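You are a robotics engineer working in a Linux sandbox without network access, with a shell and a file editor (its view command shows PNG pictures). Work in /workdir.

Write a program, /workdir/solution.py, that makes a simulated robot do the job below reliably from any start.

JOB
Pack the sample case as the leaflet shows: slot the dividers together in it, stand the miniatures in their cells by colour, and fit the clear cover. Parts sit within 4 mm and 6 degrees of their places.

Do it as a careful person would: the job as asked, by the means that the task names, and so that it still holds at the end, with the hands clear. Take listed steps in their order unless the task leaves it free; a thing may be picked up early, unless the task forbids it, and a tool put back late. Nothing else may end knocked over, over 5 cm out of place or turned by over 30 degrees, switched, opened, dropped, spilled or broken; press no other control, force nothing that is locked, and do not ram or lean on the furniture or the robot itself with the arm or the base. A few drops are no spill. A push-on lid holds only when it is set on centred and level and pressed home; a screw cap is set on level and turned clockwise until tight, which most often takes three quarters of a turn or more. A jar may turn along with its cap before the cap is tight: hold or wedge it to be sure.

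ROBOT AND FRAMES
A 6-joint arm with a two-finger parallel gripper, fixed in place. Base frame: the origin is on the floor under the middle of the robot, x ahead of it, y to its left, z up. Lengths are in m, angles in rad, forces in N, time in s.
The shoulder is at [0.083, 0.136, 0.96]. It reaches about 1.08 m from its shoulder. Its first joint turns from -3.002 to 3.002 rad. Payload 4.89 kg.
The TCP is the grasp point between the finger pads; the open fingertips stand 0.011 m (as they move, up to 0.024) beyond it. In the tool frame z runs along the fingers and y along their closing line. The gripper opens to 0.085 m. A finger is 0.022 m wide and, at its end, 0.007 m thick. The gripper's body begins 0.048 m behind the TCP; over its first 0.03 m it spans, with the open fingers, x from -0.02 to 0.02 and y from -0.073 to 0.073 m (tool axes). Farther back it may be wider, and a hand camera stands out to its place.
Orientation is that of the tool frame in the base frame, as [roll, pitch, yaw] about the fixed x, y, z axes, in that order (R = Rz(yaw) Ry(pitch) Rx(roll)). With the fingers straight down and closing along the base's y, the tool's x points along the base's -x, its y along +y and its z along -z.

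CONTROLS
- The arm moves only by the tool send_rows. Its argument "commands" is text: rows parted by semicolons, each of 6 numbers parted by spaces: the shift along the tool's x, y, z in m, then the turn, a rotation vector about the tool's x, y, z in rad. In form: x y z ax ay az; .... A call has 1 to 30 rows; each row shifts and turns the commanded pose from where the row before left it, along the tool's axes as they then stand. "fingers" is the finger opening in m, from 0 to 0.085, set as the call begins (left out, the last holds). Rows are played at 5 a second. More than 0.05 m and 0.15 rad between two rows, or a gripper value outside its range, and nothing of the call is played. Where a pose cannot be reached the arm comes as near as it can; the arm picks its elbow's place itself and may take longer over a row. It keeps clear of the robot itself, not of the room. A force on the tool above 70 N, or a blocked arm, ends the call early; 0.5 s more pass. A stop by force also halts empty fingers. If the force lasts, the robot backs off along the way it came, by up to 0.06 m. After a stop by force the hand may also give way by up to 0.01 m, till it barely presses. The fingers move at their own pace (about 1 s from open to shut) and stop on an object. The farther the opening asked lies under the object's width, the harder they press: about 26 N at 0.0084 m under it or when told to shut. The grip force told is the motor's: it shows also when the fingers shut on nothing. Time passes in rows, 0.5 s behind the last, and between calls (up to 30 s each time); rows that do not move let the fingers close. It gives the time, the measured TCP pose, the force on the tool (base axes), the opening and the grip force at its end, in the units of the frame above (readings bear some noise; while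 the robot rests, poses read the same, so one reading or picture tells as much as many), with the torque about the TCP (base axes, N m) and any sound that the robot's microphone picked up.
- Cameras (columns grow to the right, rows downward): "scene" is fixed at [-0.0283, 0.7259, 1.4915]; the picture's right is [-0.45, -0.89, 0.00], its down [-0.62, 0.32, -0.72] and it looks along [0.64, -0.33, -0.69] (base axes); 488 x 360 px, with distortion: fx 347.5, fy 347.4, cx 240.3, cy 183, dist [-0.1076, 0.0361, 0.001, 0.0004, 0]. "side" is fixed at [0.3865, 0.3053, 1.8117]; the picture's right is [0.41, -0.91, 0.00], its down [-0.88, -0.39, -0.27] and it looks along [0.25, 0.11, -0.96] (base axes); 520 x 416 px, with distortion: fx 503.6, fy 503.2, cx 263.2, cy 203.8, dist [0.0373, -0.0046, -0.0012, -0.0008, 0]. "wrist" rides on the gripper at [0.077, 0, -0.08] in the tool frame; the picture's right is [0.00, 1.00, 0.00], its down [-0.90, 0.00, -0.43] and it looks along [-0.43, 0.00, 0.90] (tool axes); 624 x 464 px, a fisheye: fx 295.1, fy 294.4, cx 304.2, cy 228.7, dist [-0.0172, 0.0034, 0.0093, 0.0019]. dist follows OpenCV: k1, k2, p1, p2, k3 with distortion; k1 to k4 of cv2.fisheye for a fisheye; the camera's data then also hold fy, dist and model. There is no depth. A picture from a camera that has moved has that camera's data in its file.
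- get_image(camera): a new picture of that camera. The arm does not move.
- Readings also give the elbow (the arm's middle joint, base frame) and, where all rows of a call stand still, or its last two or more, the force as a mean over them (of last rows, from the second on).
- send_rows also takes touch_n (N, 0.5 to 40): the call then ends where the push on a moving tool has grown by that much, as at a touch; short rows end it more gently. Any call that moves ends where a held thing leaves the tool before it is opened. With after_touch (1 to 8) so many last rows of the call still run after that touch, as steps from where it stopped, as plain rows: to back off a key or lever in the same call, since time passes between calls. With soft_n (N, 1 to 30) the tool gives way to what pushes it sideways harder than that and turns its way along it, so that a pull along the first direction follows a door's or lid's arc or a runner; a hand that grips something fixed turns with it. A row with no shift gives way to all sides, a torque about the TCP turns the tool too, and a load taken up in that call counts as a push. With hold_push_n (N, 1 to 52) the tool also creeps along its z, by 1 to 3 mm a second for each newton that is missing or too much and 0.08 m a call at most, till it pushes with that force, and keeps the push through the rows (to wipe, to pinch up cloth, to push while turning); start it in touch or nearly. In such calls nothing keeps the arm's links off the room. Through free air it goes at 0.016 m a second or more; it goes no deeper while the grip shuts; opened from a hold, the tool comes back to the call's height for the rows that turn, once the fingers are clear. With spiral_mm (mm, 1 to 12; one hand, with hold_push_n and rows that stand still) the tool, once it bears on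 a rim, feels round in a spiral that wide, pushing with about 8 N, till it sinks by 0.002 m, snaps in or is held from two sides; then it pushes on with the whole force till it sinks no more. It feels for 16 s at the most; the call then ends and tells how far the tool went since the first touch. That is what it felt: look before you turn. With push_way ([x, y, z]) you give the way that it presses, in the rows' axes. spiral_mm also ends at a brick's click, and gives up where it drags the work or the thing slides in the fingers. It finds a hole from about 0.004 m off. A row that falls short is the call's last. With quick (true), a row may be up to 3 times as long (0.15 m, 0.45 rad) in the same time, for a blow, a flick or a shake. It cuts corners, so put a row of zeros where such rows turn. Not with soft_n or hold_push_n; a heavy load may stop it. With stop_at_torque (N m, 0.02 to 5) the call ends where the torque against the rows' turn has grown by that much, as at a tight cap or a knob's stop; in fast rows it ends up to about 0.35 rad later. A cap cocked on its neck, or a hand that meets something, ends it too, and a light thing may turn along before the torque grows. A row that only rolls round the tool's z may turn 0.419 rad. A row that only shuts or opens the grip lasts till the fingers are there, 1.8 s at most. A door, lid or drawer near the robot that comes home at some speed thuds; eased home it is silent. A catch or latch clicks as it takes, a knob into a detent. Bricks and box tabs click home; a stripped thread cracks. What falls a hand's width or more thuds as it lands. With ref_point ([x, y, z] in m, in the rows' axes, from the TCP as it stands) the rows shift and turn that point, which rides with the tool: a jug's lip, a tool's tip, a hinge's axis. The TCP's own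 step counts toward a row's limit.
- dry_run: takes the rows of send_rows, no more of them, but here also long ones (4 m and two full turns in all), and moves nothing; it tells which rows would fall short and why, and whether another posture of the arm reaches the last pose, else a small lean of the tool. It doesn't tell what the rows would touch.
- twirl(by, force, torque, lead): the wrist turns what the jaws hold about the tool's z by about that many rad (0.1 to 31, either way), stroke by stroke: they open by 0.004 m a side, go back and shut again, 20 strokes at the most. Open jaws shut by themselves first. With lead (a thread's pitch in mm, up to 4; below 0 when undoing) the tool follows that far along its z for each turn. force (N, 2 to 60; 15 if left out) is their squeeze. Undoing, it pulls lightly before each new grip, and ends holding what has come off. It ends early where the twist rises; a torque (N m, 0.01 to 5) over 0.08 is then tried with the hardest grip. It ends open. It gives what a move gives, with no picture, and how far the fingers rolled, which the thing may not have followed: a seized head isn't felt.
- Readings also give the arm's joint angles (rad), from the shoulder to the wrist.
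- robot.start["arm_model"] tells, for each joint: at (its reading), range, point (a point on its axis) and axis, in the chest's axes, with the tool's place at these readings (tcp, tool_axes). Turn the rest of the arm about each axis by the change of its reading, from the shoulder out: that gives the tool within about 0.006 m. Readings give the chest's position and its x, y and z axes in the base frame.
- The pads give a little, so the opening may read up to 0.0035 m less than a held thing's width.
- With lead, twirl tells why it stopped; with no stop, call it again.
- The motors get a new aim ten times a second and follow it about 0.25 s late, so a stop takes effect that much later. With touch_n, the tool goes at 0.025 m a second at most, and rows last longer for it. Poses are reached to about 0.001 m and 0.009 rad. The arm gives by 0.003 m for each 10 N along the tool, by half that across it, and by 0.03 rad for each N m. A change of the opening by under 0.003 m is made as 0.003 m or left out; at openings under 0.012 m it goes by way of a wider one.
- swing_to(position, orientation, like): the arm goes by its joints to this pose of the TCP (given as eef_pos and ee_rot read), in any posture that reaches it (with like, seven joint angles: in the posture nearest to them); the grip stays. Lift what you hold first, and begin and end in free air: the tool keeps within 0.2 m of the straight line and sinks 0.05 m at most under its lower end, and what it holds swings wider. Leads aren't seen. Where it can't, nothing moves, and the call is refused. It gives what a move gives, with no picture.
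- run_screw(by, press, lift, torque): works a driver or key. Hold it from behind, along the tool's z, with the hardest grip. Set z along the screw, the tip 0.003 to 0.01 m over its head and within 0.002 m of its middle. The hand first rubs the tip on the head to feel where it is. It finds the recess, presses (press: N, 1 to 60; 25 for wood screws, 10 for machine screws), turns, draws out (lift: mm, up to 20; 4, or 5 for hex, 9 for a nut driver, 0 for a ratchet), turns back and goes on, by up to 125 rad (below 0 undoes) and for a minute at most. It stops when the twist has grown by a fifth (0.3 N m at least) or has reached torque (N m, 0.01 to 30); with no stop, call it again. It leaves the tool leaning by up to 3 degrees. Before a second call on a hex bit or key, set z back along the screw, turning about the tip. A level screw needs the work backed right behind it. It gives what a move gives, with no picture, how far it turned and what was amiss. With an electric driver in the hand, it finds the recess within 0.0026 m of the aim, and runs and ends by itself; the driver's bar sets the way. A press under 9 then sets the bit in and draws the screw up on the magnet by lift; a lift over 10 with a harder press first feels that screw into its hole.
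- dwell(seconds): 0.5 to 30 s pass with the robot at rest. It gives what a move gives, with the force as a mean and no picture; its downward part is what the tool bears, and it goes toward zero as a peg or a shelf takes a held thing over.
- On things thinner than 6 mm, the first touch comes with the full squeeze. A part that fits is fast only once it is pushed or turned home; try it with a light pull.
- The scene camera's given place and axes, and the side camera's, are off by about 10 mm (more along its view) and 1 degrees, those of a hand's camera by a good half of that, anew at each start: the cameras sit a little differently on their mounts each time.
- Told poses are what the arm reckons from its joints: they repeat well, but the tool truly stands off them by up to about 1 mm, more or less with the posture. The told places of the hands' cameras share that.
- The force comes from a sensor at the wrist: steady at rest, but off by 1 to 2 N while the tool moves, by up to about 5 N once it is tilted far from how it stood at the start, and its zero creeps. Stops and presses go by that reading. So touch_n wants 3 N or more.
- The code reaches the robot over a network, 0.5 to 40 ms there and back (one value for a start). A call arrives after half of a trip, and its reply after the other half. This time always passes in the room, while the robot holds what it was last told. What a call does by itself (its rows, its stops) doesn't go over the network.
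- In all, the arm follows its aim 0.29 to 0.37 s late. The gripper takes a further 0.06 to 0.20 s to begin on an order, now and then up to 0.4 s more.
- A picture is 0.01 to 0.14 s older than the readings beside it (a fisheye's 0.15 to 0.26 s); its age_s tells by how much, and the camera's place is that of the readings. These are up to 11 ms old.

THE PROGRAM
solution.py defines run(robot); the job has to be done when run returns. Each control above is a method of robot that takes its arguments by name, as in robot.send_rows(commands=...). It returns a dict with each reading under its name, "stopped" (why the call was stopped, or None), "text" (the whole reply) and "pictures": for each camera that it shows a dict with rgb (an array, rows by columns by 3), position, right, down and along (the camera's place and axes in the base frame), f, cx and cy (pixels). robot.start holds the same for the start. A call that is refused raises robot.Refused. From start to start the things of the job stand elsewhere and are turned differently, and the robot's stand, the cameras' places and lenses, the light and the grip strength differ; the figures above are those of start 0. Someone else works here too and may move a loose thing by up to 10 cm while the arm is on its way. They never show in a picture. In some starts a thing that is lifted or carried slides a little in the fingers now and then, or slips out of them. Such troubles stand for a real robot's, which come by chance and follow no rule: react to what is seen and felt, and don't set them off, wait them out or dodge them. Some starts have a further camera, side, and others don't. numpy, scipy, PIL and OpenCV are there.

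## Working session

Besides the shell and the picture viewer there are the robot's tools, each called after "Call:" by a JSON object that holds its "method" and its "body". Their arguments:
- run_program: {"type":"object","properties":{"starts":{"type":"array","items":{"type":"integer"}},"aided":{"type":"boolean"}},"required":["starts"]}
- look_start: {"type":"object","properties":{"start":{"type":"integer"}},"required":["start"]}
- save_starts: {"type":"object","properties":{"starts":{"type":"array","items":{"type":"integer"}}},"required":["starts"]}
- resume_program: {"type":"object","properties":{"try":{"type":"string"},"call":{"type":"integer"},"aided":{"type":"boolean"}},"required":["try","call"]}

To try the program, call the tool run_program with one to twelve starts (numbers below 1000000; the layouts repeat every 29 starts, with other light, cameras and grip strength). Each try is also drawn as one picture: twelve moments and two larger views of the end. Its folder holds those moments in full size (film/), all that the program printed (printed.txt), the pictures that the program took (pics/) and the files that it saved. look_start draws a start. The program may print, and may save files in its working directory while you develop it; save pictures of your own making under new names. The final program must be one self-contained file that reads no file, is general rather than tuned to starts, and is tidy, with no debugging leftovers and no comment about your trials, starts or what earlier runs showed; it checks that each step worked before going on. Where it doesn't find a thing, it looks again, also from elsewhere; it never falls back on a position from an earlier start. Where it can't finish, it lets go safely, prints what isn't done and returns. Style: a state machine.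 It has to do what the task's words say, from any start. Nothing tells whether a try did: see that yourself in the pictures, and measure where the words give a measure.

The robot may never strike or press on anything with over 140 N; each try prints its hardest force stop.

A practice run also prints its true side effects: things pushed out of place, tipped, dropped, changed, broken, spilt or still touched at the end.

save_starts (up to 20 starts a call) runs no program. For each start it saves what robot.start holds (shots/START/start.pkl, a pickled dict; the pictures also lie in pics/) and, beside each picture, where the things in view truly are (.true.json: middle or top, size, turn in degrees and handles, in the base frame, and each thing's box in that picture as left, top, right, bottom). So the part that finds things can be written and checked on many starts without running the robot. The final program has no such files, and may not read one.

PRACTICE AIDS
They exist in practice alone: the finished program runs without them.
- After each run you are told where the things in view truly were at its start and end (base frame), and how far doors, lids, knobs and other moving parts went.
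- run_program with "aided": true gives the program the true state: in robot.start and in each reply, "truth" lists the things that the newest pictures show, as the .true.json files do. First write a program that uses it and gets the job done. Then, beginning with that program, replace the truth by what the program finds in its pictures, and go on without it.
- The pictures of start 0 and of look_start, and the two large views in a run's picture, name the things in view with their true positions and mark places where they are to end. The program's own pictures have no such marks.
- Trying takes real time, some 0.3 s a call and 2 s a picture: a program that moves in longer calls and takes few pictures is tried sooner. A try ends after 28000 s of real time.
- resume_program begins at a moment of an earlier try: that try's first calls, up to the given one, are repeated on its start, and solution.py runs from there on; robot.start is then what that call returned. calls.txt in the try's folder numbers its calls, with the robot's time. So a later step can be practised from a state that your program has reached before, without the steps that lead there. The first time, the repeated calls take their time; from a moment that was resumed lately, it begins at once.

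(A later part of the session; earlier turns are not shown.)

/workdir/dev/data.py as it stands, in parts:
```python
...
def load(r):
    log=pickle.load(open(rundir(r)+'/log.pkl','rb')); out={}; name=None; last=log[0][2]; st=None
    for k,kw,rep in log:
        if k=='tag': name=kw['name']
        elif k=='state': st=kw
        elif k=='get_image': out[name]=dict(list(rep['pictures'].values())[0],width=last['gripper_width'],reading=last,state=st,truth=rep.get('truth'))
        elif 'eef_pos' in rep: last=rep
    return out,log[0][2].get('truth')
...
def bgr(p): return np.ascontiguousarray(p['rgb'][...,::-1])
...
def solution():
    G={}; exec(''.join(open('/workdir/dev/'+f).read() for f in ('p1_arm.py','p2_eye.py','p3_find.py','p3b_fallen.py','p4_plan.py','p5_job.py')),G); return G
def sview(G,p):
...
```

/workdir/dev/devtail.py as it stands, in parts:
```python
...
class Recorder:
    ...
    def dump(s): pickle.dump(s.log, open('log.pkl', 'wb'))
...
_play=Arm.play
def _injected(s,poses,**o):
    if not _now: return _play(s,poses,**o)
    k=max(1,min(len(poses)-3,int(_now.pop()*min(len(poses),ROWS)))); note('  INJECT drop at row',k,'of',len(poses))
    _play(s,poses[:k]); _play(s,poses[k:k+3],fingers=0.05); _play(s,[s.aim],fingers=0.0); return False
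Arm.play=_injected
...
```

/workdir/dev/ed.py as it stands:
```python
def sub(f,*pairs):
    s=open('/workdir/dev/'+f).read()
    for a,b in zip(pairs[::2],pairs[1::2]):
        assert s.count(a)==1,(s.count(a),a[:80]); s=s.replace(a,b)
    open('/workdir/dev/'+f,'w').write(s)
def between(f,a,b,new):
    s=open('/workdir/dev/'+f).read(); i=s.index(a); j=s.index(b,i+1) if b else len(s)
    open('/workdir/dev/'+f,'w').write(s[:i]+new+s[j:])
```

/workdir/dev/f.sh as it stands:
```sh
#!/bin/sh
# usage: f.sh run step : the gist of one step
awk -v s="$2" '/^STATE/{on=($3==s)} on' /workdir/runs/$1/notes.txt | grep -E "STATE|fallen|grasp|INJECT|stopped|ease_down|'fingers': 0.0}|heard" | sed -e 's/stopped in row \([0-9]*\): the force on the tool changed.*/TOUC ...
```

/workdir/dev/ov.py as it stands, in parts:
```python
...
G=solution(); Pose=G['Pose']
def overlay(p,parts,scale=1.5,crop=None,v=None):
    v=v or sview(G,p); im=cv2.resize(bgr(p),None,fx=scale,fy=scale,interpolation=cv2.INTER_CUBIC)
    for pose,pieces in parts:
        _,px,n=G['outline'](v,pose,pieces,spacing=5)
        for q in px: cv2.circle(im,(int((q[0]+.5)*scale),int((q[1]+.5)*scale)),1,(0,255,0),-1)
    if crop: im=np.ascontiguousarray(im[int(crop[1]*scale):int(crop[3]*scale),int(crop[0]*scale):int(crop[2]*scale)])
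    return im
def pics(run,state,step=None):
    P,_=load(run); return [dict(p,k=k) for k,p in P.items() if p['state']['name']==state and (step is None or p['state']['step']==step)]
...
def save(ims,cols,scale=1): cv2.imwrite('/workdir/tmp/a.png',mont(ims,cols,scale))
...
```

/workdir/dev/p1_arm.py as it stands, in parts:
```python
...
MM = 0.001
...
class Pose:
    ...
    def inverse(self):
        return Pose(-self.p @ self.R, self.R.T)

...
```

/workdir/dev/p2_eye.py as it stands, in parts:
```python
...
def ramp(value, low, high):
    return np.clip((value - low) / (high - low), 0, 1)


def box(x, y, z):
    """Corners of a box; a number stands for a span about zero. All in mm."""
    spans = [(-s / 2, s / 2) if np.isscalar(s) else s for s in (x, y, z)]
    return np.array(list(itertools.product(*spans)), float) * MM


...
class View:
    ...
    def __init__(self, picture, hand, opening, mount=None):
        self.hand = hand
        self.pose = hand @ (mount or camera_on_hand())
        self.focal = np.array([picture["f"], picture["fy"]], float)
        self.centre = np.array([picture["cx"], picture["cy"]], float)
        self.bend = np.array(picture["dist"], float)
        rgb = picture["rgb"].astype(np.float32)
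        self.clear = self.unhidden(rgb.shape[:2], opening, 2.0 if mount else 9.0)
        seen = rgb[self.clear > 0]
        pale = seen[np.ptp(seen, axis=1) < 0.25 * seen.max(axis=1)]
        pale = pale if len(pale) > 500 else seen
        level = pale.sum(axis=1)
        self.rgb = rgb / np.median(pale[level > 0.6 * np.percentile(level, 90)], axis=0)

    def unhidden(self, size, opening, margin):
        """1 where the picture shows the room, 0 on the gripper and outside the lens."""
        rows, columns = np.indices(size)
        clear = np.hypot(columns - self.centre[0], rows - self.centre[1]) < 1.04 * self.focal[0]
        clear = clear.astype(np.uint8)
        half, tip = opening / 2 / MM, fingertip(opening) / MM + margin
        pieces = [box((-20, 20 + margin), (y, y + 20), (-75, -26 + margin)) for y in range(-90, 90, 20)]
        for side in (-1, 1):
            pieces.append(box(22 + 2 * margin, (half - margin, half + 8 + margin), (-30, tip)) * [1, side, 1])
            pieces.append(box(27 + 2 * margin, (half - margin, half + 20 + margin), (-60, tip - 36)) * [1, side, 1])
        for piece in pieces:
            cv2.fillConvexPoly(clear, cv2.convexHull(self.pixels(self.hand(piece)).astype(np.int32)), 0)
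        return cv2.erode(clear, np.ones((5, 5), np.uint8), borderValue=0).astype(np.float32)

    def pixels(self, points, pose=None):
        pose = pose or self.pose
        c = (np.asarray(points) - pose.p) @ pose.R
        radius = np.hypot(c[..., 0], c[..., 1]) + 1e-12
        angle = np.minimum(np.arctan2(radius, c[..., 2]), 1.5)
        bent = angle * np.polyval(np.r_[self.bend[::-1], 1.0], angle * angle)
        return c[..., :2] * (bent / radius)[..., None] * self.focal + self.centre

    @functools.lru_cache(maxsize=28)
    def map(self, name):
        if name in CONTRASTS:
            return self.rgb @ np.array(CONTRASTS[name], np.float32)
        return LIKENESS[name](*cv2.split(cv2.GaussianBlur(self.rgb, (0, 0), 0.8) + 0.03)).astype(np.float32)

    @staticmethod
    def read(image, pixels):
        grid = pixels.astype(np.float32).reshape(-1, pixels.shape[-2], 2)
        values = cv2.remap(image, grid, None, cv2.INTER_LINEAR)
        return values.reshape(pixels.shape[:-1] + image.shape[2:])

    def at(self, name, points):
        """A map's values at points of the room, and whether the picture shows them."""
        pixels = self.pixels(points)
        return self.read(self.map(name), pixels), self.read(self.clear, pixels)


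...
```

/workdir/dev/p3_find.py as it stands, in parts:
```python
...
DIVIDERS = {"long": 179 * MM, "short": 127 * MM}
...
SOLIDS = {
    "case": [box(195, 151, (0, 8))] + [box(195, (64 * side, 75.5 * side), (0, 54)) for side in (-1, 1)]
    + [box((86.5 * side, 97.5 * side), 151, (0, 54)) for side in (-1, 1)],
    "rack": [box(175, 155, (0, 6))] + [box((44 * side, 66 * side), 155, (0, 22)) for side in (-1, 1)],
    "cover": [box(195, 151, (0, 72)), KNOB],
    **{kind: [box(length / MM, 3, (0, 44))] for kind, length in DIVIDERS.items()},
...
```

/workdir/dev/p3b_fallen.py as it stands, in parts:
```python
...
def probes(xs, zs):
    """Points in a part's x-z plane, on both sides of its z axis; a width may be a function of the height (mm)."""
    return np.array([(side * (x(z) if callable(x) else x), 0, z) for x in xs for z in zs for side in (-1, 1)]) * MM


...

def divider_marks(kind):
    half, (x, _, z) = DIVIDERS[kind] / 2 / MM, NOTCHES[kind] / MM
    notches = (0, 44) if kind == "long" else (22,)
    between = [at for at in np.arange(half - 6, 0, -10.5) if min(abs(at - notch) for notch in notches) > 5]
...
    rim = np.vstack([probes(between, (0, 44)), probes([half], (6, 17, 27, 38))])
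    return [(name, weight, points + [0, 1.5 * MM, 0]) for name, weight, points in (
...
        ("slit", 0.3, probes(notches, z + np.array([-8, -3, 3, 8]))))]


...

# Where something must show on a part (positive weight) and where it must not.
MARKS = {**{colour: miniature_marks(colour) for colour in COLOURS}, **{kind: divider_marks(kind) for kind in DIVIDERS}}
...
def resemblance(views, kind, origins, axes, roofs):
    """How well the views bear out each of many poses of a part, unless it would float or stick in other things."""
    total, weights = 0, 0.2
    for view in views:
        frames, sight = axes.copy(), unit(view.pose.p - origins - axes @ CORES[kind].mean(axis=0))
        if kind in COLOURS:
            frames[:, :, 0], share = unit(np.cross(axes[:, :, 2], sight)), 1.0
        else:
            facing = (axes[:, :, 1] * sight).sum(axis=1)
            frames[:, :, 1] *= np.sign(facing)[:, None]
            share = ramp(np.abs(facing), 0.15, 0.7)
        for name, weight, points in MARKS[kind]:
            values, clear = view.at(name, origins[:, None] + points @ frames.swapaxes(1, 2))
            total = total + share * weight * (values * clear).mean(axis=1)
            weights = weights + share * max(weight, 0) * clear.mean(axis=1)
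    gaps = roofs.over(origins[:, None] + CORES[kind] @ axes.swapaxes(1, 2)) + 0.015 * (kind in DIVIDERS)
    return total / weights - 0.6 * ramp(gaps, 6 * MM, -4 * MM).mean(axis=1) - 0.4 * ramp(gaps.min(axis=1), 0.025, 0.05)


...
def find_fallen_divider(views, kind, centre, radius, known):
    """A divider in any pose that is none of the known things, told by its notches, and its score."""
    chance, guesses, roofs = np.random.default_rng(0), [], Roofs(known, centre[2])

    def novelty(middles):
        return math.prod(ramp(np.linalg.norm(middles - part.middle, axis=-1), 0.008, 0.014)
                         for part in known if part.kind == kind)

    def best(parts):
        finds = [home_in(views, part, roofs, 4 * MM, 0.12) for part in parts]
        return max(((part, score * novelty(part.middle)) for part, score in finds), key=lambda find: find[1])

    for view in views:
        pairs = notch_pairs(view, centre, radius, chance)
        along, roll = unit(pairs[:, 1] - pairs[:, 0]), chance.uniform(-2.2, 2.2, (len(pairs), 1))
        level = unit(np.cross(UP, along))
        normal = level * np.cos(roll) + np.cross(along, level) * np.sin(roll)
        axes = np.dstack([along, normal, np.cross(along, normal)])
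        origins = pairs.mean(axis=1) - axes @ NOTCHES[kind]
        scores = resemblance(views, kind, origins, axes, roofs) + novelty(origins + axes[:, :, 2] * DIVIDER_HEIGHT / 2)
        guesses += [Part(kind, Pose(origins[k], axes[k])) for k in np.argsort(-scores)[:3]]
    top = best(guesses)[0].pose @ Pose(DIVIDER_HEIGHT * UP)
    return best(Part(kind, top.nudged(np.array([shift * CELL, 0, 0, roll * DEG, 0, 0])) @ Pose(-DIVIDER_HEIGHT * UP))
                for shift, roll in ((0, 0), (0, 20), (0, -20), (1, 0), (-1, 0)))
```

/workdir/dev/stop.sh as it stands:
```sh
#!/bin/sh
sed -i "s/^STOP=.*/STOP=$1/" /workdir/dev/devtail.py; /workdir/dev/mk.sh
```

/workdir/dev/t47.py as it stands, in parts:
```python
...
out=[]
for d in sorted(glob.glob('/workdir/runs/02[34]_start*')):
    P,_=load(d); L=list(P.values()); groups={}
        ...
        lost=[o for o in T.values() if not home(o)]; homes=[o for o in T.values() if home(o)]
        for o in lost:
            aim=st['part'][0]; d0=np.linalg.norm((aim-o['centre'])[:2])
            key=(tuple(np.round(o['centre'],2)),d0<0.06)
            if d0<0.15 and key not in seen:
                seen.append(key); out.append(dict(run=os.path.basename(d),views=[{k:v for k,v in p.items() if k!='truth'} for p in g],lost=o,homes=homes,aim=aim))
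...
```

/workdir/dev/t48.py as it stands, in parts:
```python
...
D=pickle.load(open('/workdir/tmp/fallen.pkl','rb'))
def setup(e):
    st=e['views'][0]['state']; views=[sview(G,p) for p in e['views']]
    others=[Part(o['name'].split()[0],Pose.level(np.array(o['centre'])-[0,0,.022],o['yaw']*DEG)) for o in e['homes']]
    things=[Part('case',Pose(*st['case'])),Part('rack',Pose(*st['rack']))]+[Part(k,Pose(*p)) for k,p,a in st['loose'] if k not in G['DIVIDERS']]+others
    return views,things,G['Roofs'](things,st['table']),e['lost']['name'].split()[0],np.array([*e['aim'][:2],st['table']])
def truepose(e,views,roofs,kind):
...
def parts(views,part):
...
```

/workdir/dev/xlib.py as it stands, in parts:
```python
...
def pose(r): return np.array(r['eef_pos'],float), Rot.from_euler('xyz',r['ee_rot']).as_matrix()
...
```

```bash
cd /workdir/dev; tail -9 /workdir/runs/024_start28/notes.txt | cut -c1-150; echo == 24; ./f.sh 024_start24 1 | grep -v "ease_down"| head -26 | cut -c1-140; echo == 2; ./f.sh 024_start2 0 | head -32 | cut -c1-140
```

```text
STATE take 0 long
  #31 t57 4 {'fingers': 0.016} [869.7 375.  821.2] F [ 0.3 -0.2  0.5] w16.1 
  #32 t60 9 {'touch_n': 5.0} [869.7 375.  780.2] F [ 0.3 -0.9  0.9] w16.1 
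  #33 t61 1 {'fingers': 0.0} [869.7 375.  780.3] F [ 0.29 -0.74  0.88] w2.8 
  #34 t63 3  [869.9 374.9 800.7] F [ 0.2 -0.5 -0.5] w2.8 
STATE carry 0 long
  INJECT drop at row 5 of 13
  #35 t64 5  [832.6 372.5 899.7] F [ 0.2 -0.6  0.6] w0.0 stopped in row 5: the held thing left the tool; the commanded pose is 
  #36 t70 23  [ 340.1  350.9 1080.1] F [-0.59 -0.47  0.37] w0.0 
== 24
@approach @take  #298 t550 1 {'fingers': 0.0} [890. 398.2 781.4] F [-0.49 0.45 1.11] w2.7 
@carry  INJECT drop at row 9 of 22
 #302 t556 1 {'fingers': 0.0} [751.1 414.6 900.4] F [-0.37 0. 1.02] w0.0 
@recover @choose @size_up_divider  fallen long 0.78 [779. 425. 747.] tilt 98 err [0.2 0.1 0.5] true tilt 97
@plan_rescue  grasp lack 11.7 thick 44 tilt 22 phi 76 slant -0.37 extra 0 at [84. 6. 21.]
@take  #317 t594 1 {'fingers': 0.0} [847.7 354.6 781.9] F [-0.71 0.34 1.39] w2.7 
@set_aside  #322 t603 16 t8.0 [885.5 394.3 797.9] F [-0.2 0.4 1.5] w2.7 TOUCH r8
 #326 t608 5 t6.0 [889.8 398. 781.7] F [-0.3 0.3 1.6] w2.7 TOUCH r5
@choose @size_up_divider  fallen long 0.80 [779. 425. 747.] tilt 99 err [-0. -0.1 0.9] true tilt 97
@plan_rescue  grasp lack 10.6 thick 44 tilt 23 phi 76 slant -0.40 extra 0 at [84. 6. 21.]
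@take  #343 t647 1 {'fingers': 0.0} [827.4 332.8 781.3] F [-0.32 0.02 1.19] w2.7 
@set_aside  #348 t656 16 t8.0 [844.1 350.7 797.4] F [-0.6 -0.1 1.2] w2.7 TOUCH r8
 #352 t661 5 t6.0 [848.5 354.6 781.4] F [ 0. -0.1 1.7] w2.7 TOUCH r5
@choose @size_up_divider  fallen long 0.79 [779. 426. 747.] tilt 98 err [-0. 0.7 0.7] true tilt 97
@plan_rescue  grasp lack 12.1 thick 44 tilt 22 phi 76 slant -0.37 extra 0 at [84. 6. 21.]
@take  #369 t699 1 {'fingers': 0.0} [848.1 354.6 781.6] F [ 0.09 -0.21 1.09] w2.7 
@set_aside  #374 t707 16 t8.0 [843.6 351.1 797.4] F [-0.2 -0.1 1.3] w2.7 TOUCH r7
 #378 t712 5 t6.0 [848.2 354.8 781.3] F [0. 0.2 1. ] w2.7 TOUCH r5
@choose @size_up_divider  fallen long 0.79 [779. 425. 747.] tilt 99 err [0.9 0.3 0.7] true tilt 97
@plan_rescue  grasp lack 10.8 thick 44 tilt 23 phi 76 slant -0.39 extra 0 at [84. 6. 21.]
@take  #395 t750 1 {'fingers': 0.0} [847.9 354.1 781.6] F [ 0.06 -0.19 0.71] w2.7 
@set_aside  #400 t758 16 t8.0 [843.9 350.6 797.7] F [ 0. -0.2 1. ] w2.7 TOUCH r7
 #404 t763 5 t6.0 [848.7 354.3 781.6] F [-0.1 -0.3 1.2] w2.7 TOUCH r5
@choose @size_up_divider  fallen long 0.79 [779. 425. 747.] tilt 99 err [ 1.2 -0. 1.1] true tilt 97
@plan_rescue  grasp lack 10.7 thick 44 tilt 23 phi 76 slant -0.39 extra 0 at [84. 6. 21.]
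@take  #421 t802 1 {'fingers': 0.0} [847.9 354.5 781.8] F [ 0.16 -0.01 0.69] w2.7 
== 2
@approach @take  #33 t58 1 {'fingers': 0.0} [869.7 304.2 781.3] F [ 0.26 -0.01 0.48] w2.9 
@carry  INJECT drop at row 9 of 29
 #37 t65 1 {'fingers': 0.0} [718.6 307.8 900.2] F [ 0.52 -0.27 0.3 ] w0.0 
@recover @choose @size_up_divider  fallen long 0.72 [719. 311. 746.] tilt 96 err [ 1.5 -0.1 0.6] true tilt 94
@plan_rescue  grasp lack 12.3 thick 3 tilt 61 phi 0 slant -0.87 extra 50 at [84. 0. 38.]
@take  #52 t102 1 {'fingers': 0.0} [806.5 240.5 780.7] F [ 0.13 -0.26 0.68] w2.9 
@set_aside  #57 t109 16 t8.0 [802.2 236.1 796.5] F [ 0.3 -0.3 1. ] w2.9 TOUCH r7
 #61 t114 5 t6.0 [806.3 240.7 781. ] F [ 0.3 -0.2 1.1] w2.9 TOUCH r5
 ease_down -> 0.3 mm
@choose @size_up_divider  fallen long 0.76 [719. 311. 746.] tilt 97 err [ 1.4 -0.2 1.1] true tilt 94
@plan_rescue  grasp lack 34.6 thick 44 tilt 25 phi 76 slant -0.36 extra 0 at [-61. -5. 21.]
@take  #78 t154 1 {'fingers': 0.0} [806.3 240.7 780.7] F [0.38 0.3 0.69] w2.9 
@set_aside  #83 t162 16 t8.0 [802.4 236.5 796.8] F [0.8 0.1 1.3] w2.9 TOUCH r7
 #87 t167 5 t6.0 [806.3 240.9 782.8] F [0.3 0. 1. ] w2.9 TOUCH r5
 ease_down -> 2.1 mm
@choose @size_up_divider  fallen long 0.70 [719. 311. 746.] tilt 93 err [ 1.4 -0.4 1. ] true tilt 94
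@plan_rescue  grasp lack 11.2 thick 3 tilt 58 phi 0 slant -0.85 extra 50 at [84. 0. 38.]
@take  #104 t207 1 {'fingers': 0.0} [805.8 240.9 781.5] F [0.8 0.4 0.71] w3.2 
@set_aside  #109 t215 16 t8.0 [801.7 236.7 797.4] F [0.4 0.3 1. ] w2.9 TOUCH r7
 #113 t220 5 t6.0 [806. 241.1 781.4] F [0.2 0.5 0.6] w2.9 TOUCH r5
 ease_down -> -0.1 mm
@choose @size_up_divider  fallen long 0.74 [719. 311. 746.] tilt 95 err [ 1.3 -0.2 1.1] true tilt 94
@plan_rescue  grasp lack 11.7 thick 3 tilt 60 phi 0 slant -0.86 extra 50 at [-84. -0. 38.]
@take  #130 t260 1 {'fingers': 0.0} [805.9 240.6 781.1] F [0.41 0.09 0.9 ] w2.9 
@set_aside  #135 t268 16 t8.0 [801.8 236.6 796.9] F [0.2 0. 1. ] w2.9 TOUCH r7
 #139 t273 5 t6.0 [806.2 240.8 780.9] F [0.7 0.5 0.8] w2.9 TOUCH r5
 ease_down -> -0.2 mm
@choose @size_up_divider  fallen long 0.75 [719. 311. 746.] tilt 96 err [ 1.4 -0.2 1. ] true tilt 94
@plan_rescue  grasp lack 34.3 thick 44 tilt 26 phi 76 slant -0.34 extra 0 at [43. 5. 21.]
@take  #156 t312 1 {'fingers': 0.0} [805.9 240.7 780.4] F [ 0.45 -0.13 0.55] w2.9 
@set_aside  #160 t319 6 t5.0 [801.6 236.9 801. ] F [ 0.7 -0.4 0.5] w2.9 TOUCH r6
 #161 t320 17 t8.0 [801.6 236.9 801. ] F [ 0.4 -0.4 0.7] w2.9 TOUCH r5
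```

```bash
cd /workdir/dev; echo == 1; ./f.sh 024_start1 3 | head -24 | cut -c1-140; echo == 25; ./f.sh 024_start25 2 | grep -v "ease_down"| head -30 | cut -c1-140; echo == 0;  ./f.sh 024_start0 1 | grep -v "ease_down"| head -16 | cut -c1-140
```

```text
== 1
@approach @take  #262 t496 1 {'fingers': 0.0} [825.6 333.3 780. ] F [2.66 1.76 0.38] w2.6 
@carry  INJECT drop at row 7 of 29
 #265 t501 3 {'fingers': 0.05} [729. 344.5 899.7] F [0. 0.9 0.1] w50.2 heard: thud
 #266 t502 1 {'fingers': 0.0} [729.2 344.7 899.5] F [-0.05 0.43 0.25] w0.0 
@recover @choose @size_up_divider  fallen short 0.70 [736. 309. 742.] tilt 108 err [ 1.4 1.1 -3.1] true tilt 98
@plan_rescue  grasp lack 10.5 thick 44 tilt 18 phi 90 slant 0.31 extra 0 at [-58. -1. 22.]
@take  #281 t538 1 {'fingers': 0.0} [848.2 353.2 781.3] F [ 0.33 -0.01 1.12] w3.3 
@set_aside  #286 t547 16 t8.0 [824.4 327. 796.7] F [-0.2 1.2 0.9] w2.6 TOUCH r7
 #290 t552 5 t6.0 [828.1 331.5 781.2] F [0.6 0.5 1.2] w2.6 TOUCH r5
 ease_down -> -0.1 mm
@choose @size_up_divider  fallen short 0.72 [736. 309. 742.] tilt 109 err [ 1.3 1. -3.2] true tilt 98
@plan_rescue  grasp lack 10.0 thick 44 tilt 19 phi 90 slant 0.32 extra 0 at [-58. -1. 22.]
@take  #307 t591 1 {'fingers': 0.0} [827.5 332.4 780.7] F [1.26 0.75 0.32] w2.6 
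@set_aside  #312 t600 16 t8.0 [823. 328.3 796.8] F [0. 0.2 1.8] w2.6 TOUCH r8
 #316 t605 5 t6.0 [827.4 332.6 780.7] F [0.3 0.6 0.7] w2.6 TOUCH r5
 ease_down -> 0.0 mm
@choose @size_up_divider  fallen short 0.72 [736. 309. 743.] tilt 104 err [ 1.2 1.4 -2.2] true tilt 98
@plan_rescue  grasp lack 7.1 thick 44 tilt 14 phi 90 slant 0.24 extra 0 at [-58. -1. 22.]
@take  #333 t644 1 {'fingers': 0.0} [827.8 331.4 780.6] F [0.83 0.09 0.86] w2.6 
@set_aside  #338 t652 16 t8.0 [824.1 327.5 796.5] F [0.2 1.2 0.7] w2.6 TOUCH r7
 #342 t657 5 t6.0 [827.7 331.8 780.4] F [1.5 1.9 0.9] w2.6 TOUCH r5
 ease_down -> -0.2 mm
@choose @size_up_divider  fallen short 0.70 [736. 310. 741.] tilt 111 err [ 1.3 1.5 -3.5] true tilt 98
@plan_rescue  grasp lack 12.4 thick 44 tilt 21 phi 90 slant 0.36 extra 0 at [-58. -1. 22.]
== 25
@approach @take  #214 t383 1 {'fingers': 0.0} [841.8 134.9 780.2] F [-0.37 -0.42 0.58] w3.3 
@carry  INJECT drop at row 3 of 14
 #217 t388 3 {'fingers': 0.05} [742.6 145.1 898.7] F [ 0.2 -0.1 0.3] w50.2 heard: thud
 #218 t389 1 {'fingers': 0.0} [742.7 145.1 898.8] F [ 0.22 -0.27 0.27] w0.0 
@recover @choose @size_up_divider  fallen short 0.43 [857. 144. 780.] tilt 16 err [ -5.9 -11.8 12.1] true tilt 0
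@size_up_divider  fallen short 0.42 [855. 148. 783.] tilt 9 err [-8.3 -7.5 15.4] true tilt 0
@plan_rescue  grasp lack 0.0 thick 3 tilt 9 phi 0 slant -0.16 extra 0 at [ 0. 0. 35.]
@take  #245 t449 1 {'fingers': 0.0} [850. 144.7 820.3] F [ 0.24 -0.8 0.54] w0.0 
@choose @size_up_divider  fallen short 0.59 [805. 118. 760.] tilt 31 err [-0.4 -0.7 1.4] true tilt 33
@plan_rescue  grasp lack 35.9 thick 44 tilt 58 phi 84 slant 0.79 extra 0 at [-57. -1. 22.]
@take  #264 t499 1 {'fingers': 0.0} [862.8 154.5 781.2] F [ 0.51 -0.22 0.84] w2.6 
@set_aside  #270 t513 16 t8.0 [930.6 222.7 797. ] F [0.6 0. 0.7] w2.6 TOUCH r8
 #274 t518 5 t6.0 [926.4 218.5 781.1] F [ 0.3 -0.5 1.1] w2.6 TOUCH r5
@choose @size_up_divider  fallen short 0.39 [893. 185. 762.] tilt 79 err [ 9.4 7.9 -6. ] true tilt 0
@size_up_divider  fallen short 0.57 [804. 118. 763.] tilt 29 err [-0.6 -0.7 3.5] true tilt 33
@survey @take_stock @read_rack @choose @size_up_divider  fallen short 0.57 [805. 119. 761.] tilt 32 err [-0.2 -0.1 1.8] true tilt 33
@size_up_divider  fallen short 0.54 [925. 215. 776.] tilt 21 err [-2.5 -3.7 7.6] true tilt 0
@size_up_divider  fallen short 0.59 [804. 118. 763.] tilt 28 err [-0.7 -0.7 3.8] true tilt 33
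@survey @take_stock @read_rack @choose @size_up_divider  fallen short 0.29 [611. 264. 771.] tilt 49 err [-193.7 144.9 11.9] true tilt 33
@plan_rescue  grasp lack 15.7 thick 3 tilt 18 phi 0 slant 0.30 extra 45 at [-58. -0. 38.]
== 0
@approach @take  #99 t186 1 {'fingers': 0.0} [957.9 327.2 781.8] F [1.72 2.3 0.31] w2.9 
@carry  INJECT drop at row 4 of 36
 #103 t192 1 {'fingers': 0.0} [825.8 284.3 900.7] F [1.03 1.89 0.4 ] w0.0 
@recover @choose @size_up_divider  fallen long 0.17 [905. 304. 788.] tilt 24 err [2.3 3.1 4.2] true tilt 5
@survey @take_stock @read_rack @choose @size_up_divider  fallen short 0.35 [972. 242. 753.] tilt 125 err [ 52.9 -40. -14.9] true tilt 4
@size_up_divider  fallen short 0.35 [970. 242. 756.] tilt 124 err [ 51.1 -40.5 -12.2] true tilt 4
@plan_rescue  grasp lack 12.4 thick 44 tilt 50 phi 90 slant -0.56 extra 0 at [-27. -2. 22.]
@take  #159 t323 9 t5.0 [895.9 264.7 794.7] F [0.5 1.7 0.7] w16.3 TOUCH r8
@choose @size_up_divider  fallen short 0.30 [923. 317. 772.] tilt 122 err [ 4.2 34.7 4.1] true tilt 4
@size_up_divider  fallen short 0.30 [923. 312. 768.] tilt 126 err [ 4.5 30.3 0.1] true tilt 4
@plan_rescue  grasp lack 0.0 thick 44 tilt 40 phi 90 slant 0.59 extra 0 at [-59. -2. 22.]
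@take  #189 t392 1 {'fingers': 0.0} [858.2 304.3 809.1] F [-0.08 2.95 4.64] w0.0 
@choose @size_up_divider  fallen short 0.31 [929. 326. 774.] tilt 131 err [ 9.8 43.6 5.7] true tilt 4
@survey @take_stock @read_rack @choose @approach @choose @survey @take_stock @read_rack @choose @approach @take  #242 t508 1 {'fingers': 0.0
@carry @square_up  #248 t520 16 t20.0 [591.2 353.2 828.8] F [-0.3 -0.2 1.2] w6.0 TOUCH r10
@carry @carry @slot_in @square_up  #266 t547 16 t20.0 [596.1 336.9 828.7] F [ 0. -0.2 0.7] w6.0 TOUCH r11
```

```bash
cd /workdir/dev; cat > t51.py <<'E'
from ov import *
ims=[]
for run,step,ks in (('024_start24',1,(1,4)),('024_start2',0,(1,4)),('024_start1',3,(1,4)),('024_start25',2,(13,16)),('024_start0',1,(1,4))):
    q=pics(run,'size_up_divider',step); ims+=[bgr(q[k]) for k in ks]
save([np.ascontiguousarray(i[10:340,100:520]) for i in ims],4,0.85)
E
python3 t51.py
```

```text
(no output)
```

View /workdir/tmp/a.png

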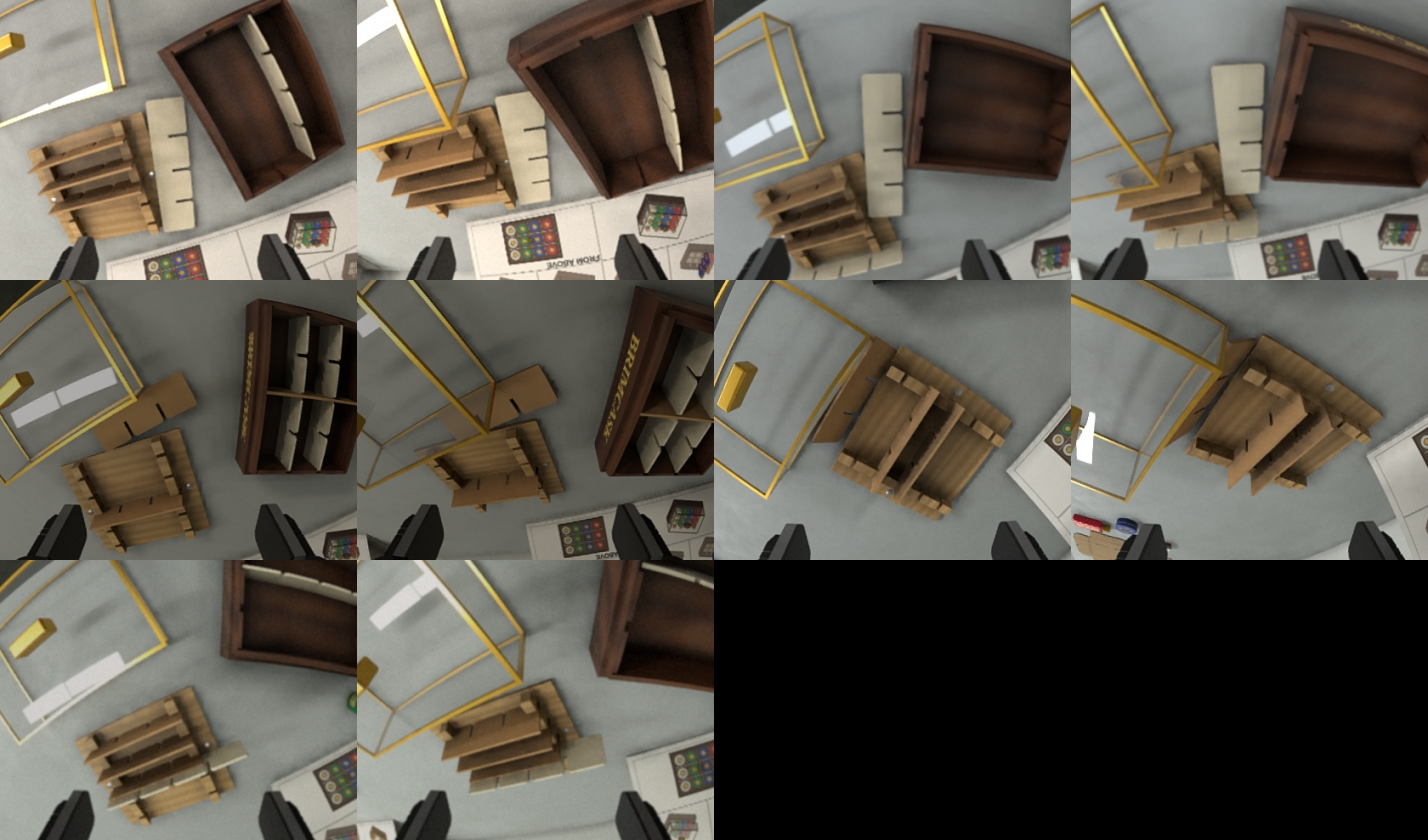

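```bash
cd /workdir/dev; python3 - <<'E'
from ed import *
sub('devtail.py',"    _play(s,poses[:k]); _play(s,poses[k:k+3],fingers=0.05); _play","    _play(s,poses[:k]) and _play(s,poses[k:k+3],fingers=0.05); _play")
s=open('t47.py').read().replace("02[34]_start","02[34]_start")
s=s.replace("        for o in lost:","        if not [o for o in lost if np.linalg.norm((st['part'][0]-o['centre'])[:2])<.2] and len(negs)<30 and (d,st['step'],st['kind']) not in [(n['run'],n['step'],n['kind']) for n in negs]: negs.append(dict(run=d,step=st['step'],kind=st['kind'],views=slim(g),homes=homes,aim=st['part'][0]))\n        for o in lost:")
s=s.replace("out=[]","out=[]; negs=[]\ndef slim(g): return [dict({k:v for k,v in p.items() if k!='truth'},reading={k:p['reading'][k] for k in ('eef_pos','ee_rot')}) for p in g]")
s=s.replace("if d0<0.15 and key not in seen:","if d0<0.15 and key not in seen and (o.get('tilt',0)<80 or o['centre'][2]<.80 and len(out)%3==0):")
s+="pickle.dump(negs,open('/workdir/tmp/negs.pkl','wb')); print(len(out),len(negs))\n"
open('t47.py','w').write(s)
E
python3 t47.py | tail -1; python3 t48.py > /workdir/tmp/base48.txt; cut -c1-52 /workdir/tmp/base48.txt | paste - - | column -t -s$'\t'
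```

```text
38 5bash: column: command not found
```

```bash
cd /workdir/dev; awk '{printf "%s%s t%s %s e%s a%s | ", $1,substr($2,1,1),$4,$6,$8,$12; if(NR%4==0) print ""}' /workdir/tmp/base48.txt; echo; python3 - <<'E'
from ed import *
sub('p2_eye.py','''    @functools.lru_cache(maxsize=28)
    def map(self, name):''','''    def rays(self):
        """The direction in which each pixel looks."""
        angles = np.linspace(0, 1.5, 200)
        spots = (np.dstack(np.indices(self.clear.shape)[::-1]) - self.centre) / self.focal
        bent = np.linalg.norm(spots, axis=2, keepdims=True) + 1e-9
        angle = np.interp(bent, angles * np.polyval(np.r_[self.bend[::-1], 1.0], angles**2), angles)
        return np.dstack([spots * np.sin(angle) / bent, np.cos(angle)]) @ self.pose.R.T

    def hide_behind(self, parts):
        """Notes how far each pixel sees before it meets one of these parts, which are made of boxes."""
        rays, self.depth = self.rays(), np.ones_like(self.clear)
        for part in parts:
            eye, own = part.pose.inverse()(self.pose.p), rays @ part.pose.R + 1e-9
            for piece in SOLIDS[part.kind]:
                near, far = np.sort([(corner - eye) / own for corner in (piece.min(axis=0), piece.max(axis=0))], axis=0)
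                enter = near.max(axis=2)
                self.depth = np.where((0 < enter) & (enter < np.minimum(far.min(axis=2), self.depth)), enter, self.depth)
        self.depth = cv2.GaussianBlur(self.depth.astype(np.float32), (0, 0), 0.7)

    @functools.lru_cache(maxsize=28)
    def map(self, name):''','''        return self.read(self.map(name), pixels), self.read(self.clear, pixels)
''','''        clear = self.read(self.clear, pixels)
        if self.depth is not None:
            clear = clear * ramp(self.read(self.depth, pixels) - np.linalg.norm(points - self.pose.p, axis=-1), -6 * MM, 0)
        return self.read(self.map(name), pixels), clear
''','''        self.hand = hand
''','''        self.hand, self.depth = hand, None
''')
sub('p3b_fallen.py','''    for view in views:
        pairs =''','''    for view in views:
        view.hide_behind([part for part in known if part.kind in ("case", "rack", *DIVIDERS)])
    for view in views:
        pairs =''')
E
cat > t52.py <<'E'
from t48 import *
import multiprocessing as mp
N=pickle.load(open('/workdir/tmp/negs.pkl','rb'))
def one(i):
    if i>=len(D):
        e=N[i-len(D)]; e['lost']=dict(name=e['kind']); views,things,roofs,kind,aim=setup(e)
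        return 'NEG%s %.2f'%(kind[0],G['find_fallen_divider'](views,kind,aim,0.15,things)[1])
    e=D[i]; views,things,roofs,kind,aim=setup(e); t=time.time()
    p,sc=G['find_fallen_divider'](views,kind,aim,0.15,things); t=time.time()-t
    return '%d%s t%d %.2f e%.0f a%.0f'%(i,kind[0],e['lost'].get('tilt',0),sc,np.linalg.norm(p.middle-e['lost']['centre'])*1e3,abs(np.degrees(np.arccos(p.pose.R[2,2]))-e['lost'].get('tilt',0)))+(' %.0fs'%t if i==0 else '')
if __name__=='__main__':
    R=mp.Pool(2).map(one,[int(a) for a in sys.argv[1:]] or range(len(D)+len(N)),1)
    for k in range(0,len(R),5): print(' | '.join(R[k:k+5]))
E
OMP_NUM_THREADS=1 python3 t52.py
```

```text
0l t0 0.39 e4 a10 | 1l t0 0.35 e3 a5 | 2l t27 0.64 e2 a0 | 3l t27 0.66 e2 a0 | 
4l t34 0.45 e9 a1 | 5l t30 0.34 e5 a2 | 6l t30 0.49 e5 a5 | 7l t9 0.60 e2 a0 | 
8l t51 0.69 e1 a1 | 9l t51 0.75 e1 a1 | 10l t16 0.22 e13 a4 | 11l t16 0.62 e1 a0 | 
12s t90 0.89 e1 a0 | 13l t24 0.65 e2 a1 | 14s t16 0.55 e3 a2 | 15l t30 0.68 e1 a6 | 
16l t45 0.68 e1 a1 | 17l t5 0.17 e6 a13 | 18l t5 0.10 e94 a11 | 19s t0 0.29 e46 a46 | 
20l t0 0.39 e0 a1 | 21s t1 0.29 e20 a43 | 22l t0 0.30 e13 a8 | 23s t0 0.31 e24 a85 | 
24s t1 0.33 e56 a84 | 25l t11 0.45 e1 a2 | 26s t9 0.44 e125 a87 | 27l t94 0.70 e2 a1 | 
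28l t0 0.39 e1 a1 | 29l t0 0.27 e195 a66 | 30l t97 0.78 e1 a1 | 31l t0 0.41 e7 a22 | 
32l t0 0.40 e5 a12 | 33l t23 0.38 e1 a2 | 34s t33 0.43 e62 a28 | 35s t33 0.41 e91 a20 | 
36l t90 0.91 e1 a1 | 37s t1 0.80 e2 a1 | 
0l t0 0.58 e1 a2 15s | 1l t0 0.50 e1 a2 | 2l t27 0.72 e2 a1 | 3l t27 0.70 e2 a1 | 4l t34 0.47 e7 a3
5l t30 0.39 e5 a4 | 6l t30 0.51 e1 a1 | 7l t9 0.62 e2 a1 | 8l t51 0.69 e1 a4 | 9l t51 0.75 e1 a4
10l t16 0.42 e2 a3 | 11l t16 0.67 e1 a0 | 12s t90 0.89 e1 a1 | 13l t24 0.65 e2 a0 | 14s t16 0.65 e185 a97
15l t30 0.35 e68 a14 | 16l t45 0.68 e1 a0 | 17l t5 0.36 e2 a5 | 18l t5 0.32 e6 a3 | 19s t0 0.63 e75 a116
20l t0 0.37 e4 a4 | 21s t1 0.47 e62 a87 | 22l t0 0.36 e1 a5 | 23s t0 0.59 e63 a116 | 24s t1 0.62 e92 a114
25l t11 0.56 e1 a0 | 26s t9 0.47 e125 a77 | 27l t94 0.83 e1 a1 | 28l t0 0.50 e2 a4 | 29l t0 0.31 e203 a38
30l t97 0.82 e1 a2 | 31l t0 0.56 e2 a4 | 32l t0 0.53 e4 a2 | 33l t23 0.51 e1 a1 | 34s t33 0.49 e106 a21
35s t33 0.50 e88 a78 | 36l t90 0.91 e1 a0 | 37s t1 0.80 e2 a0 | NEGl 0.32 | NEGs 0.66
NEGl 0.19 | NEGs 0.43 | NEGl 0.32
```

```bash
cd /workdir/dev; python3 - <<'E'
from ed import *
sub('p2_eye.py',"axis=-1), -6 * MM, 0)","axis=-1), 0, 4 * MM)")
sub('p3b_fallen.py',"max(weight, 0) * clear.mean(axis=1)","max(weight, 0) * np.maximum(clear.mean(axis=1), 0.7 * (kind in DIVIDERS))")
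E
OMP_NUM_THREADS=1 python3 t52.py
```

```text
0l t0 0.53 e0 a1 18s | 1l t0 0.48 e1 a3 | 2l t27 0.71 e2 a1 | 3l t27 0.70 e2 a1 | 4l t34 0.47 e8 a3
5l t30 0.39 e5 a5 | 6l t30 0.50 e5 a4 | 7l t9 0.62 e2 a1 | 8l t51 0.69 e1 a5 | 9l t51 0.75 e1 a2
10l t16 0.39 e1 a3 | 11l t16 0.66 e1 a0 | 12s t90 0.89 e1 a1 | 13l t24 0.65 e2 a0 | 14s t16 0.57 e2 a1
15l t30 0.68 e1 a0 | 16l t45 0.67 e0 a1 | 17l t5 0.36 e1 a7 | 18l t5 0.30 e2 a3 | 19s t0 0.28 e38 a38
20l t0 0.38 e1 a5 | 21s t1 0.32 e54 a14 | 22l t0 0.34 e2 a6 | 23s t0 0.30 e29 a111 | 24s t1 0.29 e56 a0
25l t11 0.57 e1 a0 | 26s t9 0.46 e125 a75 | 27l t94 0.77 e2 a2 | 28l t0 0.49 e2 a4 | 29l t0 0.32 e209 a36
30l t97 0.81 e1 a3 | 31l t0 0.55 e2 a2 | 32l t0 0.53 e4 a5 | 33l t23 0.49 e1 a2 | 34s t33 0.41 e54 a19
35s t33 0.40 e91 a22 | 36l t90 0.91 e1 a0 | 37s t1 0.80 e2 a0 | NEGl 0.30 | NEGs 0.35
NEGl 0.18 | NEGs 0.34 | NEGl 0.32
```

```bash
cd /workdir/dev; python3 - <<'E'
from ed import *
between('p2_eye.py','    def rays(self):','    @functools.lru_cache(maxsize=28)','''    def rays(self):
        """The direction in which each pixel looks."""
        angles = np.linspace(0, 1.5, 200)
        spots = (np.dstack(np.indices(self.clear.shape)[::-1]) - self.centre) / self.focal
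        bent = np.linalg.norm(spots, axis=2, keepdims=True) + 1e-9
        angle = np.interp(bent, self.bent(angles), angles)
        return np.dstack([spots * np.sin(angle) / bent, np.cos(angle)]) @ self.pose.R.T

    def hide_behind(self, parts):
        """From now on the view counts nothing as shown that lies behind these parts, which are made of boxes."""
        rays, depth = self.rays(), np.ones_like(self.clear)
        for part in parts:
            eye, own = part.pose.inverse()(self.pose.p), np.moveaxis(rays @ part.pose.R + 1e-9, 2, 0).copy()
            for piece in SOLIDS[part.kind]:
                walls = [(corner - eye)[:, None, None] / own for corner in (piece.min(axis=0), piece.max(axis=0))]
                enter, leave = np.minimum(*walls).max(axis=0), np.maximum(*walls).min(axis=0)
                np.minimum(depth, enter, out=depth, where=(0 < enter) & (enter < leave), casting="unsafe")
        self.depth = cv2.GaussianBlur(depth, (0, 0), 0.7)

''')
sub('p2_eye.py','''        bent = angle * np.polyval(np.r_[self.bend[::-1], 1.0], angle * angle)
        return c[..., :2] * (bent / radius)[..., None] * self.focal + self.centre
''','''        return c[..., :2] * (self.bent(angle) / radius)[..., None] * self.focal + self.centre
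''','''    def pixels(self, points, pose=None):''','''    def bent(self, angle):
        """How far from the picture's centre, in focal lengths, the lens puts a ray that is this far off its axis."""
        return angle * np.polyval(np.r_[self.bend[::-1], 1.0], angle * angle)

    def pixels(self, points, pose=None):''')
E
cat > t53.py <<'E'
from t48 import *
ims=[]
for i in (26,34,35):
    e=D[i]; views,things,roofs,kind,aim=setup(e); t=time.time()
    p,sc=G['find_fallen_divider'](views,kind,aim,0.15,things); t=time.time()-t
    q,sq=truepose(e,views,roofs,kind); print(i,e['run'],'%.2f %.2f %.0fs'%(sc,sq,t),'d %.0f'%(1e3*np.linalg.norm((aim-e['lost']['centre'])[:2])),e['lost'],len(e['homes'])); print(parts(views,q))
    for k in (1,3,5): ims.append(overlay(e['views'][k],[(p.pose,G['SOLIDS'][kind]),(q.pose,G['SOLIDS'][kind])],1.0,(100,0,540,330)))
save(ims,3)
E
python3 t53.py
```

```text
26 024_start2 0.46 0.41 7s d 90 {'name': 'short divider', 'centre': [0.805, 0.242, 0.777], 'size': [0.127, 0.003, 0.044], 'yaw': -45.0, 'tilt': 9, 'foot_top_z': [0.746, 0.808]} 3
[[0.05 0.98 0.79 0.69 0.   1.  ]
 [0.28 1.   0.62 0.74 0.2  1.  ]
 [0.03 1.   0.94 0.9  0.   1.  ]
 [0.36 1.   0.34 0.69 0.26 1.  ]
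 [0.65 0.99 0.31 0.83 0.39 1.  ]
 [0.3  1.   0.53 0.76 0.1  1.  ]]
34 024_start25 0.41 0.38 8s d 68 {'name': 'short divider', 'centre': [0.805, 0.119, 0.759], 'size': [0.127, 0.003, 0.044], 'yaw': -48.0, 'tilt': 33, 'foot_top_z': [0.74, 0.778]} 4
[[0.48 1.   0.45 0.93 0.83 1.  ]
 [0.21 0.72 0.86 0.9  0.01 1.  ]
 [0.31 0.87 0.8  0.94 0.58 1.  ]
 [0.17 0.   0.32 0.55 0.01 1.  ]
 [0.18 0.18 0.48 0.71 0.   1.  ]
 [0.24 1.   0.72 0.88 0.38 1.  ]]
35 024_start25 0.40 0.54 7s d 10 {'name': 'short divider', 'centre': [0.805, 0.119, 0.759], 'size': [0.127, 0.003, 0.044], 'yaw': -48.0, 'tilt': 33, 'foot_top_z': [0.74, 0.778]} 4
[[0.6  1.   0.41 0.93 0.57 1.  ]
 [0.32 0.95 0.74 0.95 0.72 1.  ]
 [0.38 1.   0.51 0.95 0.67 1.  ]
 [0.06 0.01 0.56 0.59 0.   1.  ]
 [0.08 0.15 0.69 0.71 0.   1.  ]
 [0.43 1.   0.41 0.94 0.86 1.  ]]
```

View /workdir/tmp/a.png

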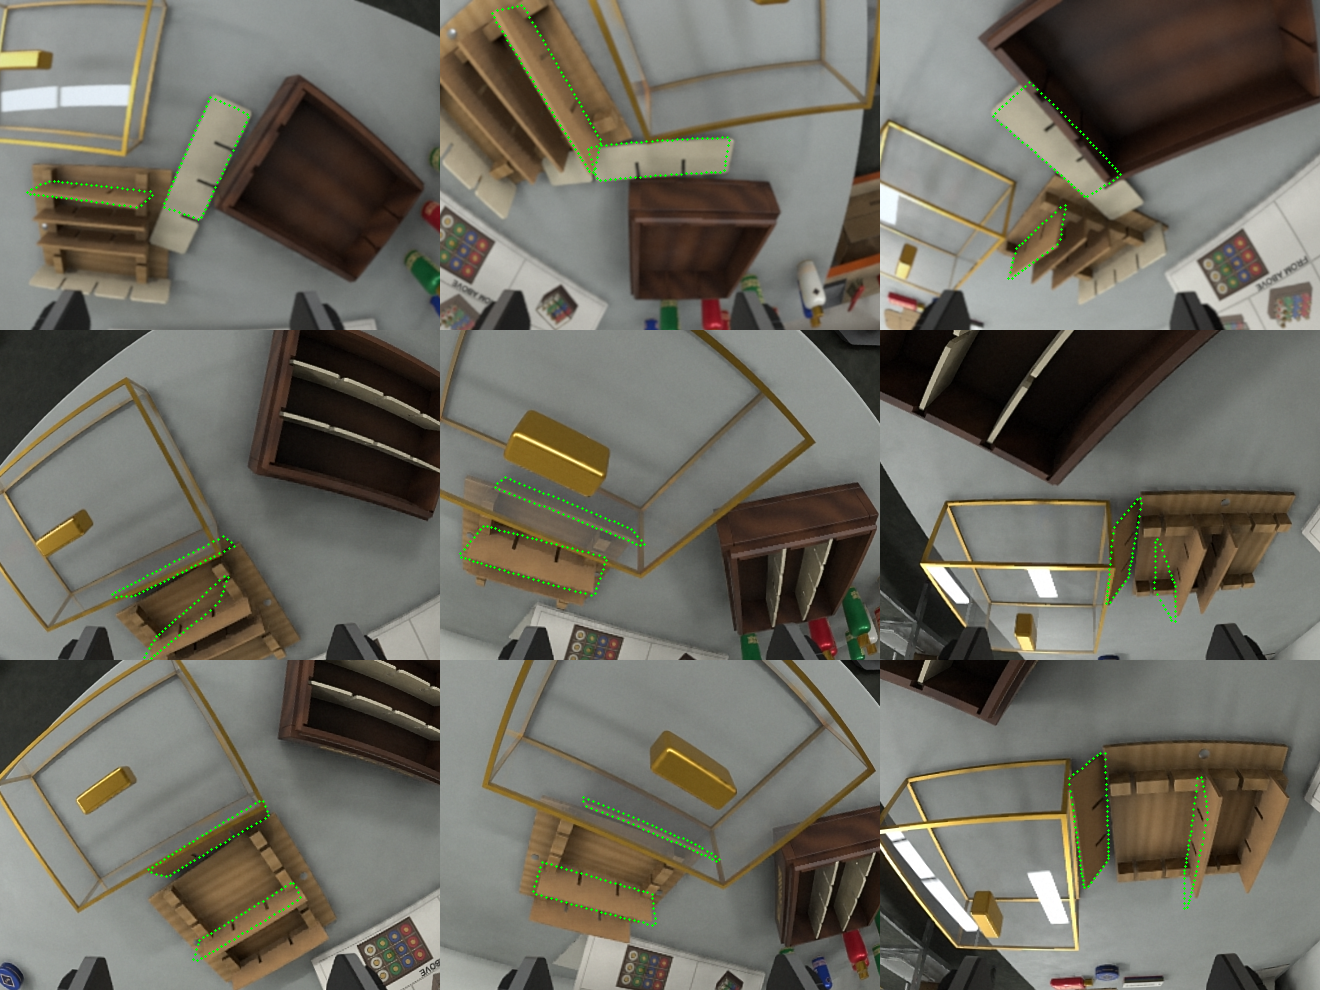

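```bash
cd /workdir/dev; python3 - <<'E'
from ed import *
sub('p2_eye.py','''        clear = np.hypot(columns - self.centre[0], rows - self.centre[1]) < 1.04 * self.focal[0]
        clear = clear.astype(np.uint8)
''','''        clear = np.float32(np.hypot(columns - self.centre[0], rows - self.centre[1]) < 1.04 * self.focal[0])
''','''        for piece in pieces:
            cv2.fillConvexPoly(clear, cv2.convexHull(self.pixels(self.hand(piece)).astype(np.int32)), 0)
        return cv2.erode(clear, np.ones((5, 5), np.uint8), borderValue=0).astype(np.float32)
''','''        self.blank(clear, map(self.hand, pieces))
        return cv2.erode(clear, np.ones((5, 5), np.uint8), borderValue=0)

    def blank(self, image, solids):
        for solid in solids:
            cv2.fillConvexPoly(image, cv2.convexHull(self.pixels(solid).astype(np.int32)), 0)
''')
between('p3b_fallen.py','def divider_marks(kind):','# Where something must','''# Where each kind of divider has its notches: how far along it, and how high their middles are (mm).
NOTCHES = {"long": ((-44, 0, 44), 33), "short": ((-22, 22), 11)}


def divider_marks(kind):
    half, (notches, z) = DIVIDERS[kind] / 2 / MM, NOTCHES[kind]
    notches = [notch for notch in notches if notch >= 0]
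    between = [at for at in np.arange(half - 6, 0, -10.5) if min(abs(at - notch) for notch in notches) > 5]
    face = np.vstack([probes(between, (6, 22, 38)), probes(notches, (44 - z,))])
    rim = np.vstack([probes(between, (0, 44)), probes([half], (6, 17, 27, 38))])
    return [(name, weight, points + [0, 1.5 * MM, 0]) for name, weight, points in (
        ("birch" if kind == "long" else "tan", 0.4, face), ("rim", -0.6, face), ("rim", 0.3, rim),
        ("slit", 0.3, probes(notches, z + np.array([-8, -3, 3, 8]))))]


def notches_of(part):
    places, z = NOTCHES[part.kind]
    return [part.pose(box((x - 4.5, x + 4.5), 4, (z - 13, z + 13))) for x in places]


''')
sub('p3b_fallen.py','''    for view in views:
        pairs =''','''        view.blank(view.clear, [notch for part in known if part.kind in DIVIDERS for notch in notches_of(part)])
    for view in views:
        pairs =''','''        origins = pairs.mean(axis=1) - axes @ NOTCHES[kind]
''','''        origins = pairs[:, 0] - axes @ np.array([NOTCHES[kind][0][0], 0, NOTCHES[kind][1]]) * MM
''')
E
OMP_NUM_THREADS=1 python3 t52.py
```

```text
0l t0 0.51 e1 a5 9s | 1l t0 0.44 e2 a3 | 2l t27 0.71 e3 a1 | 3l t27 0.70 e2 a1 | 4l t34 0.47 e8 a3
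5l t30 0.39 e5 a4 | 6l t30 0.50 e5 a4 | 7l t9 0.62 e2 a1 | 8l t51 0.69 e1 a4 | 9l t51 0.75 e1 a4
10l t16 0.38 e2 a5 | 11l t16 0.65 e1 a0 | 12s t90 0.88 e1 a1 | 13l t24 0.65 e2 a0 | 14s t16 0.57 e2 a1
15l t30 0.68 e1 a0 | 16l t45 0.67 e1 a1 | 17l t5 0.36 e1 a6 | 18l t5 0.30 e2 a3 | 19s t0 0.30 e29 a101
20l t0 0.38 e0 a5 | 21s t1 0.28 e27 a119 | 22l t0 0.35 e1 a6 | 23s t0 0.31 e29 a109 | 24s t1 0.32 e46 a102
25l t11 0.54 e1 a0 | 26s t9 0.46 e125 a76 | 27l t94 0.77 e2 a2 | 28l t0 0.50 e3 a9 | 29l t0 0.28 e199 a41
30l t97 0.81 e1 a3 | 31l t0 0.52 e3 a5 | 32l t0 0.52 e4 a5 | 33l t23 0.47 e2 a3 | 34s t33 0.34 e58 a7
35s t33 0.35 e84 a27 | 36l t90 0.91 e1 a0 | 37s t1 0.79 e2 a0 | NEGl 0.29 | NEGs 0.32
NEGl 0.19 | NEGs 0.28 | NEGl 0.32
```

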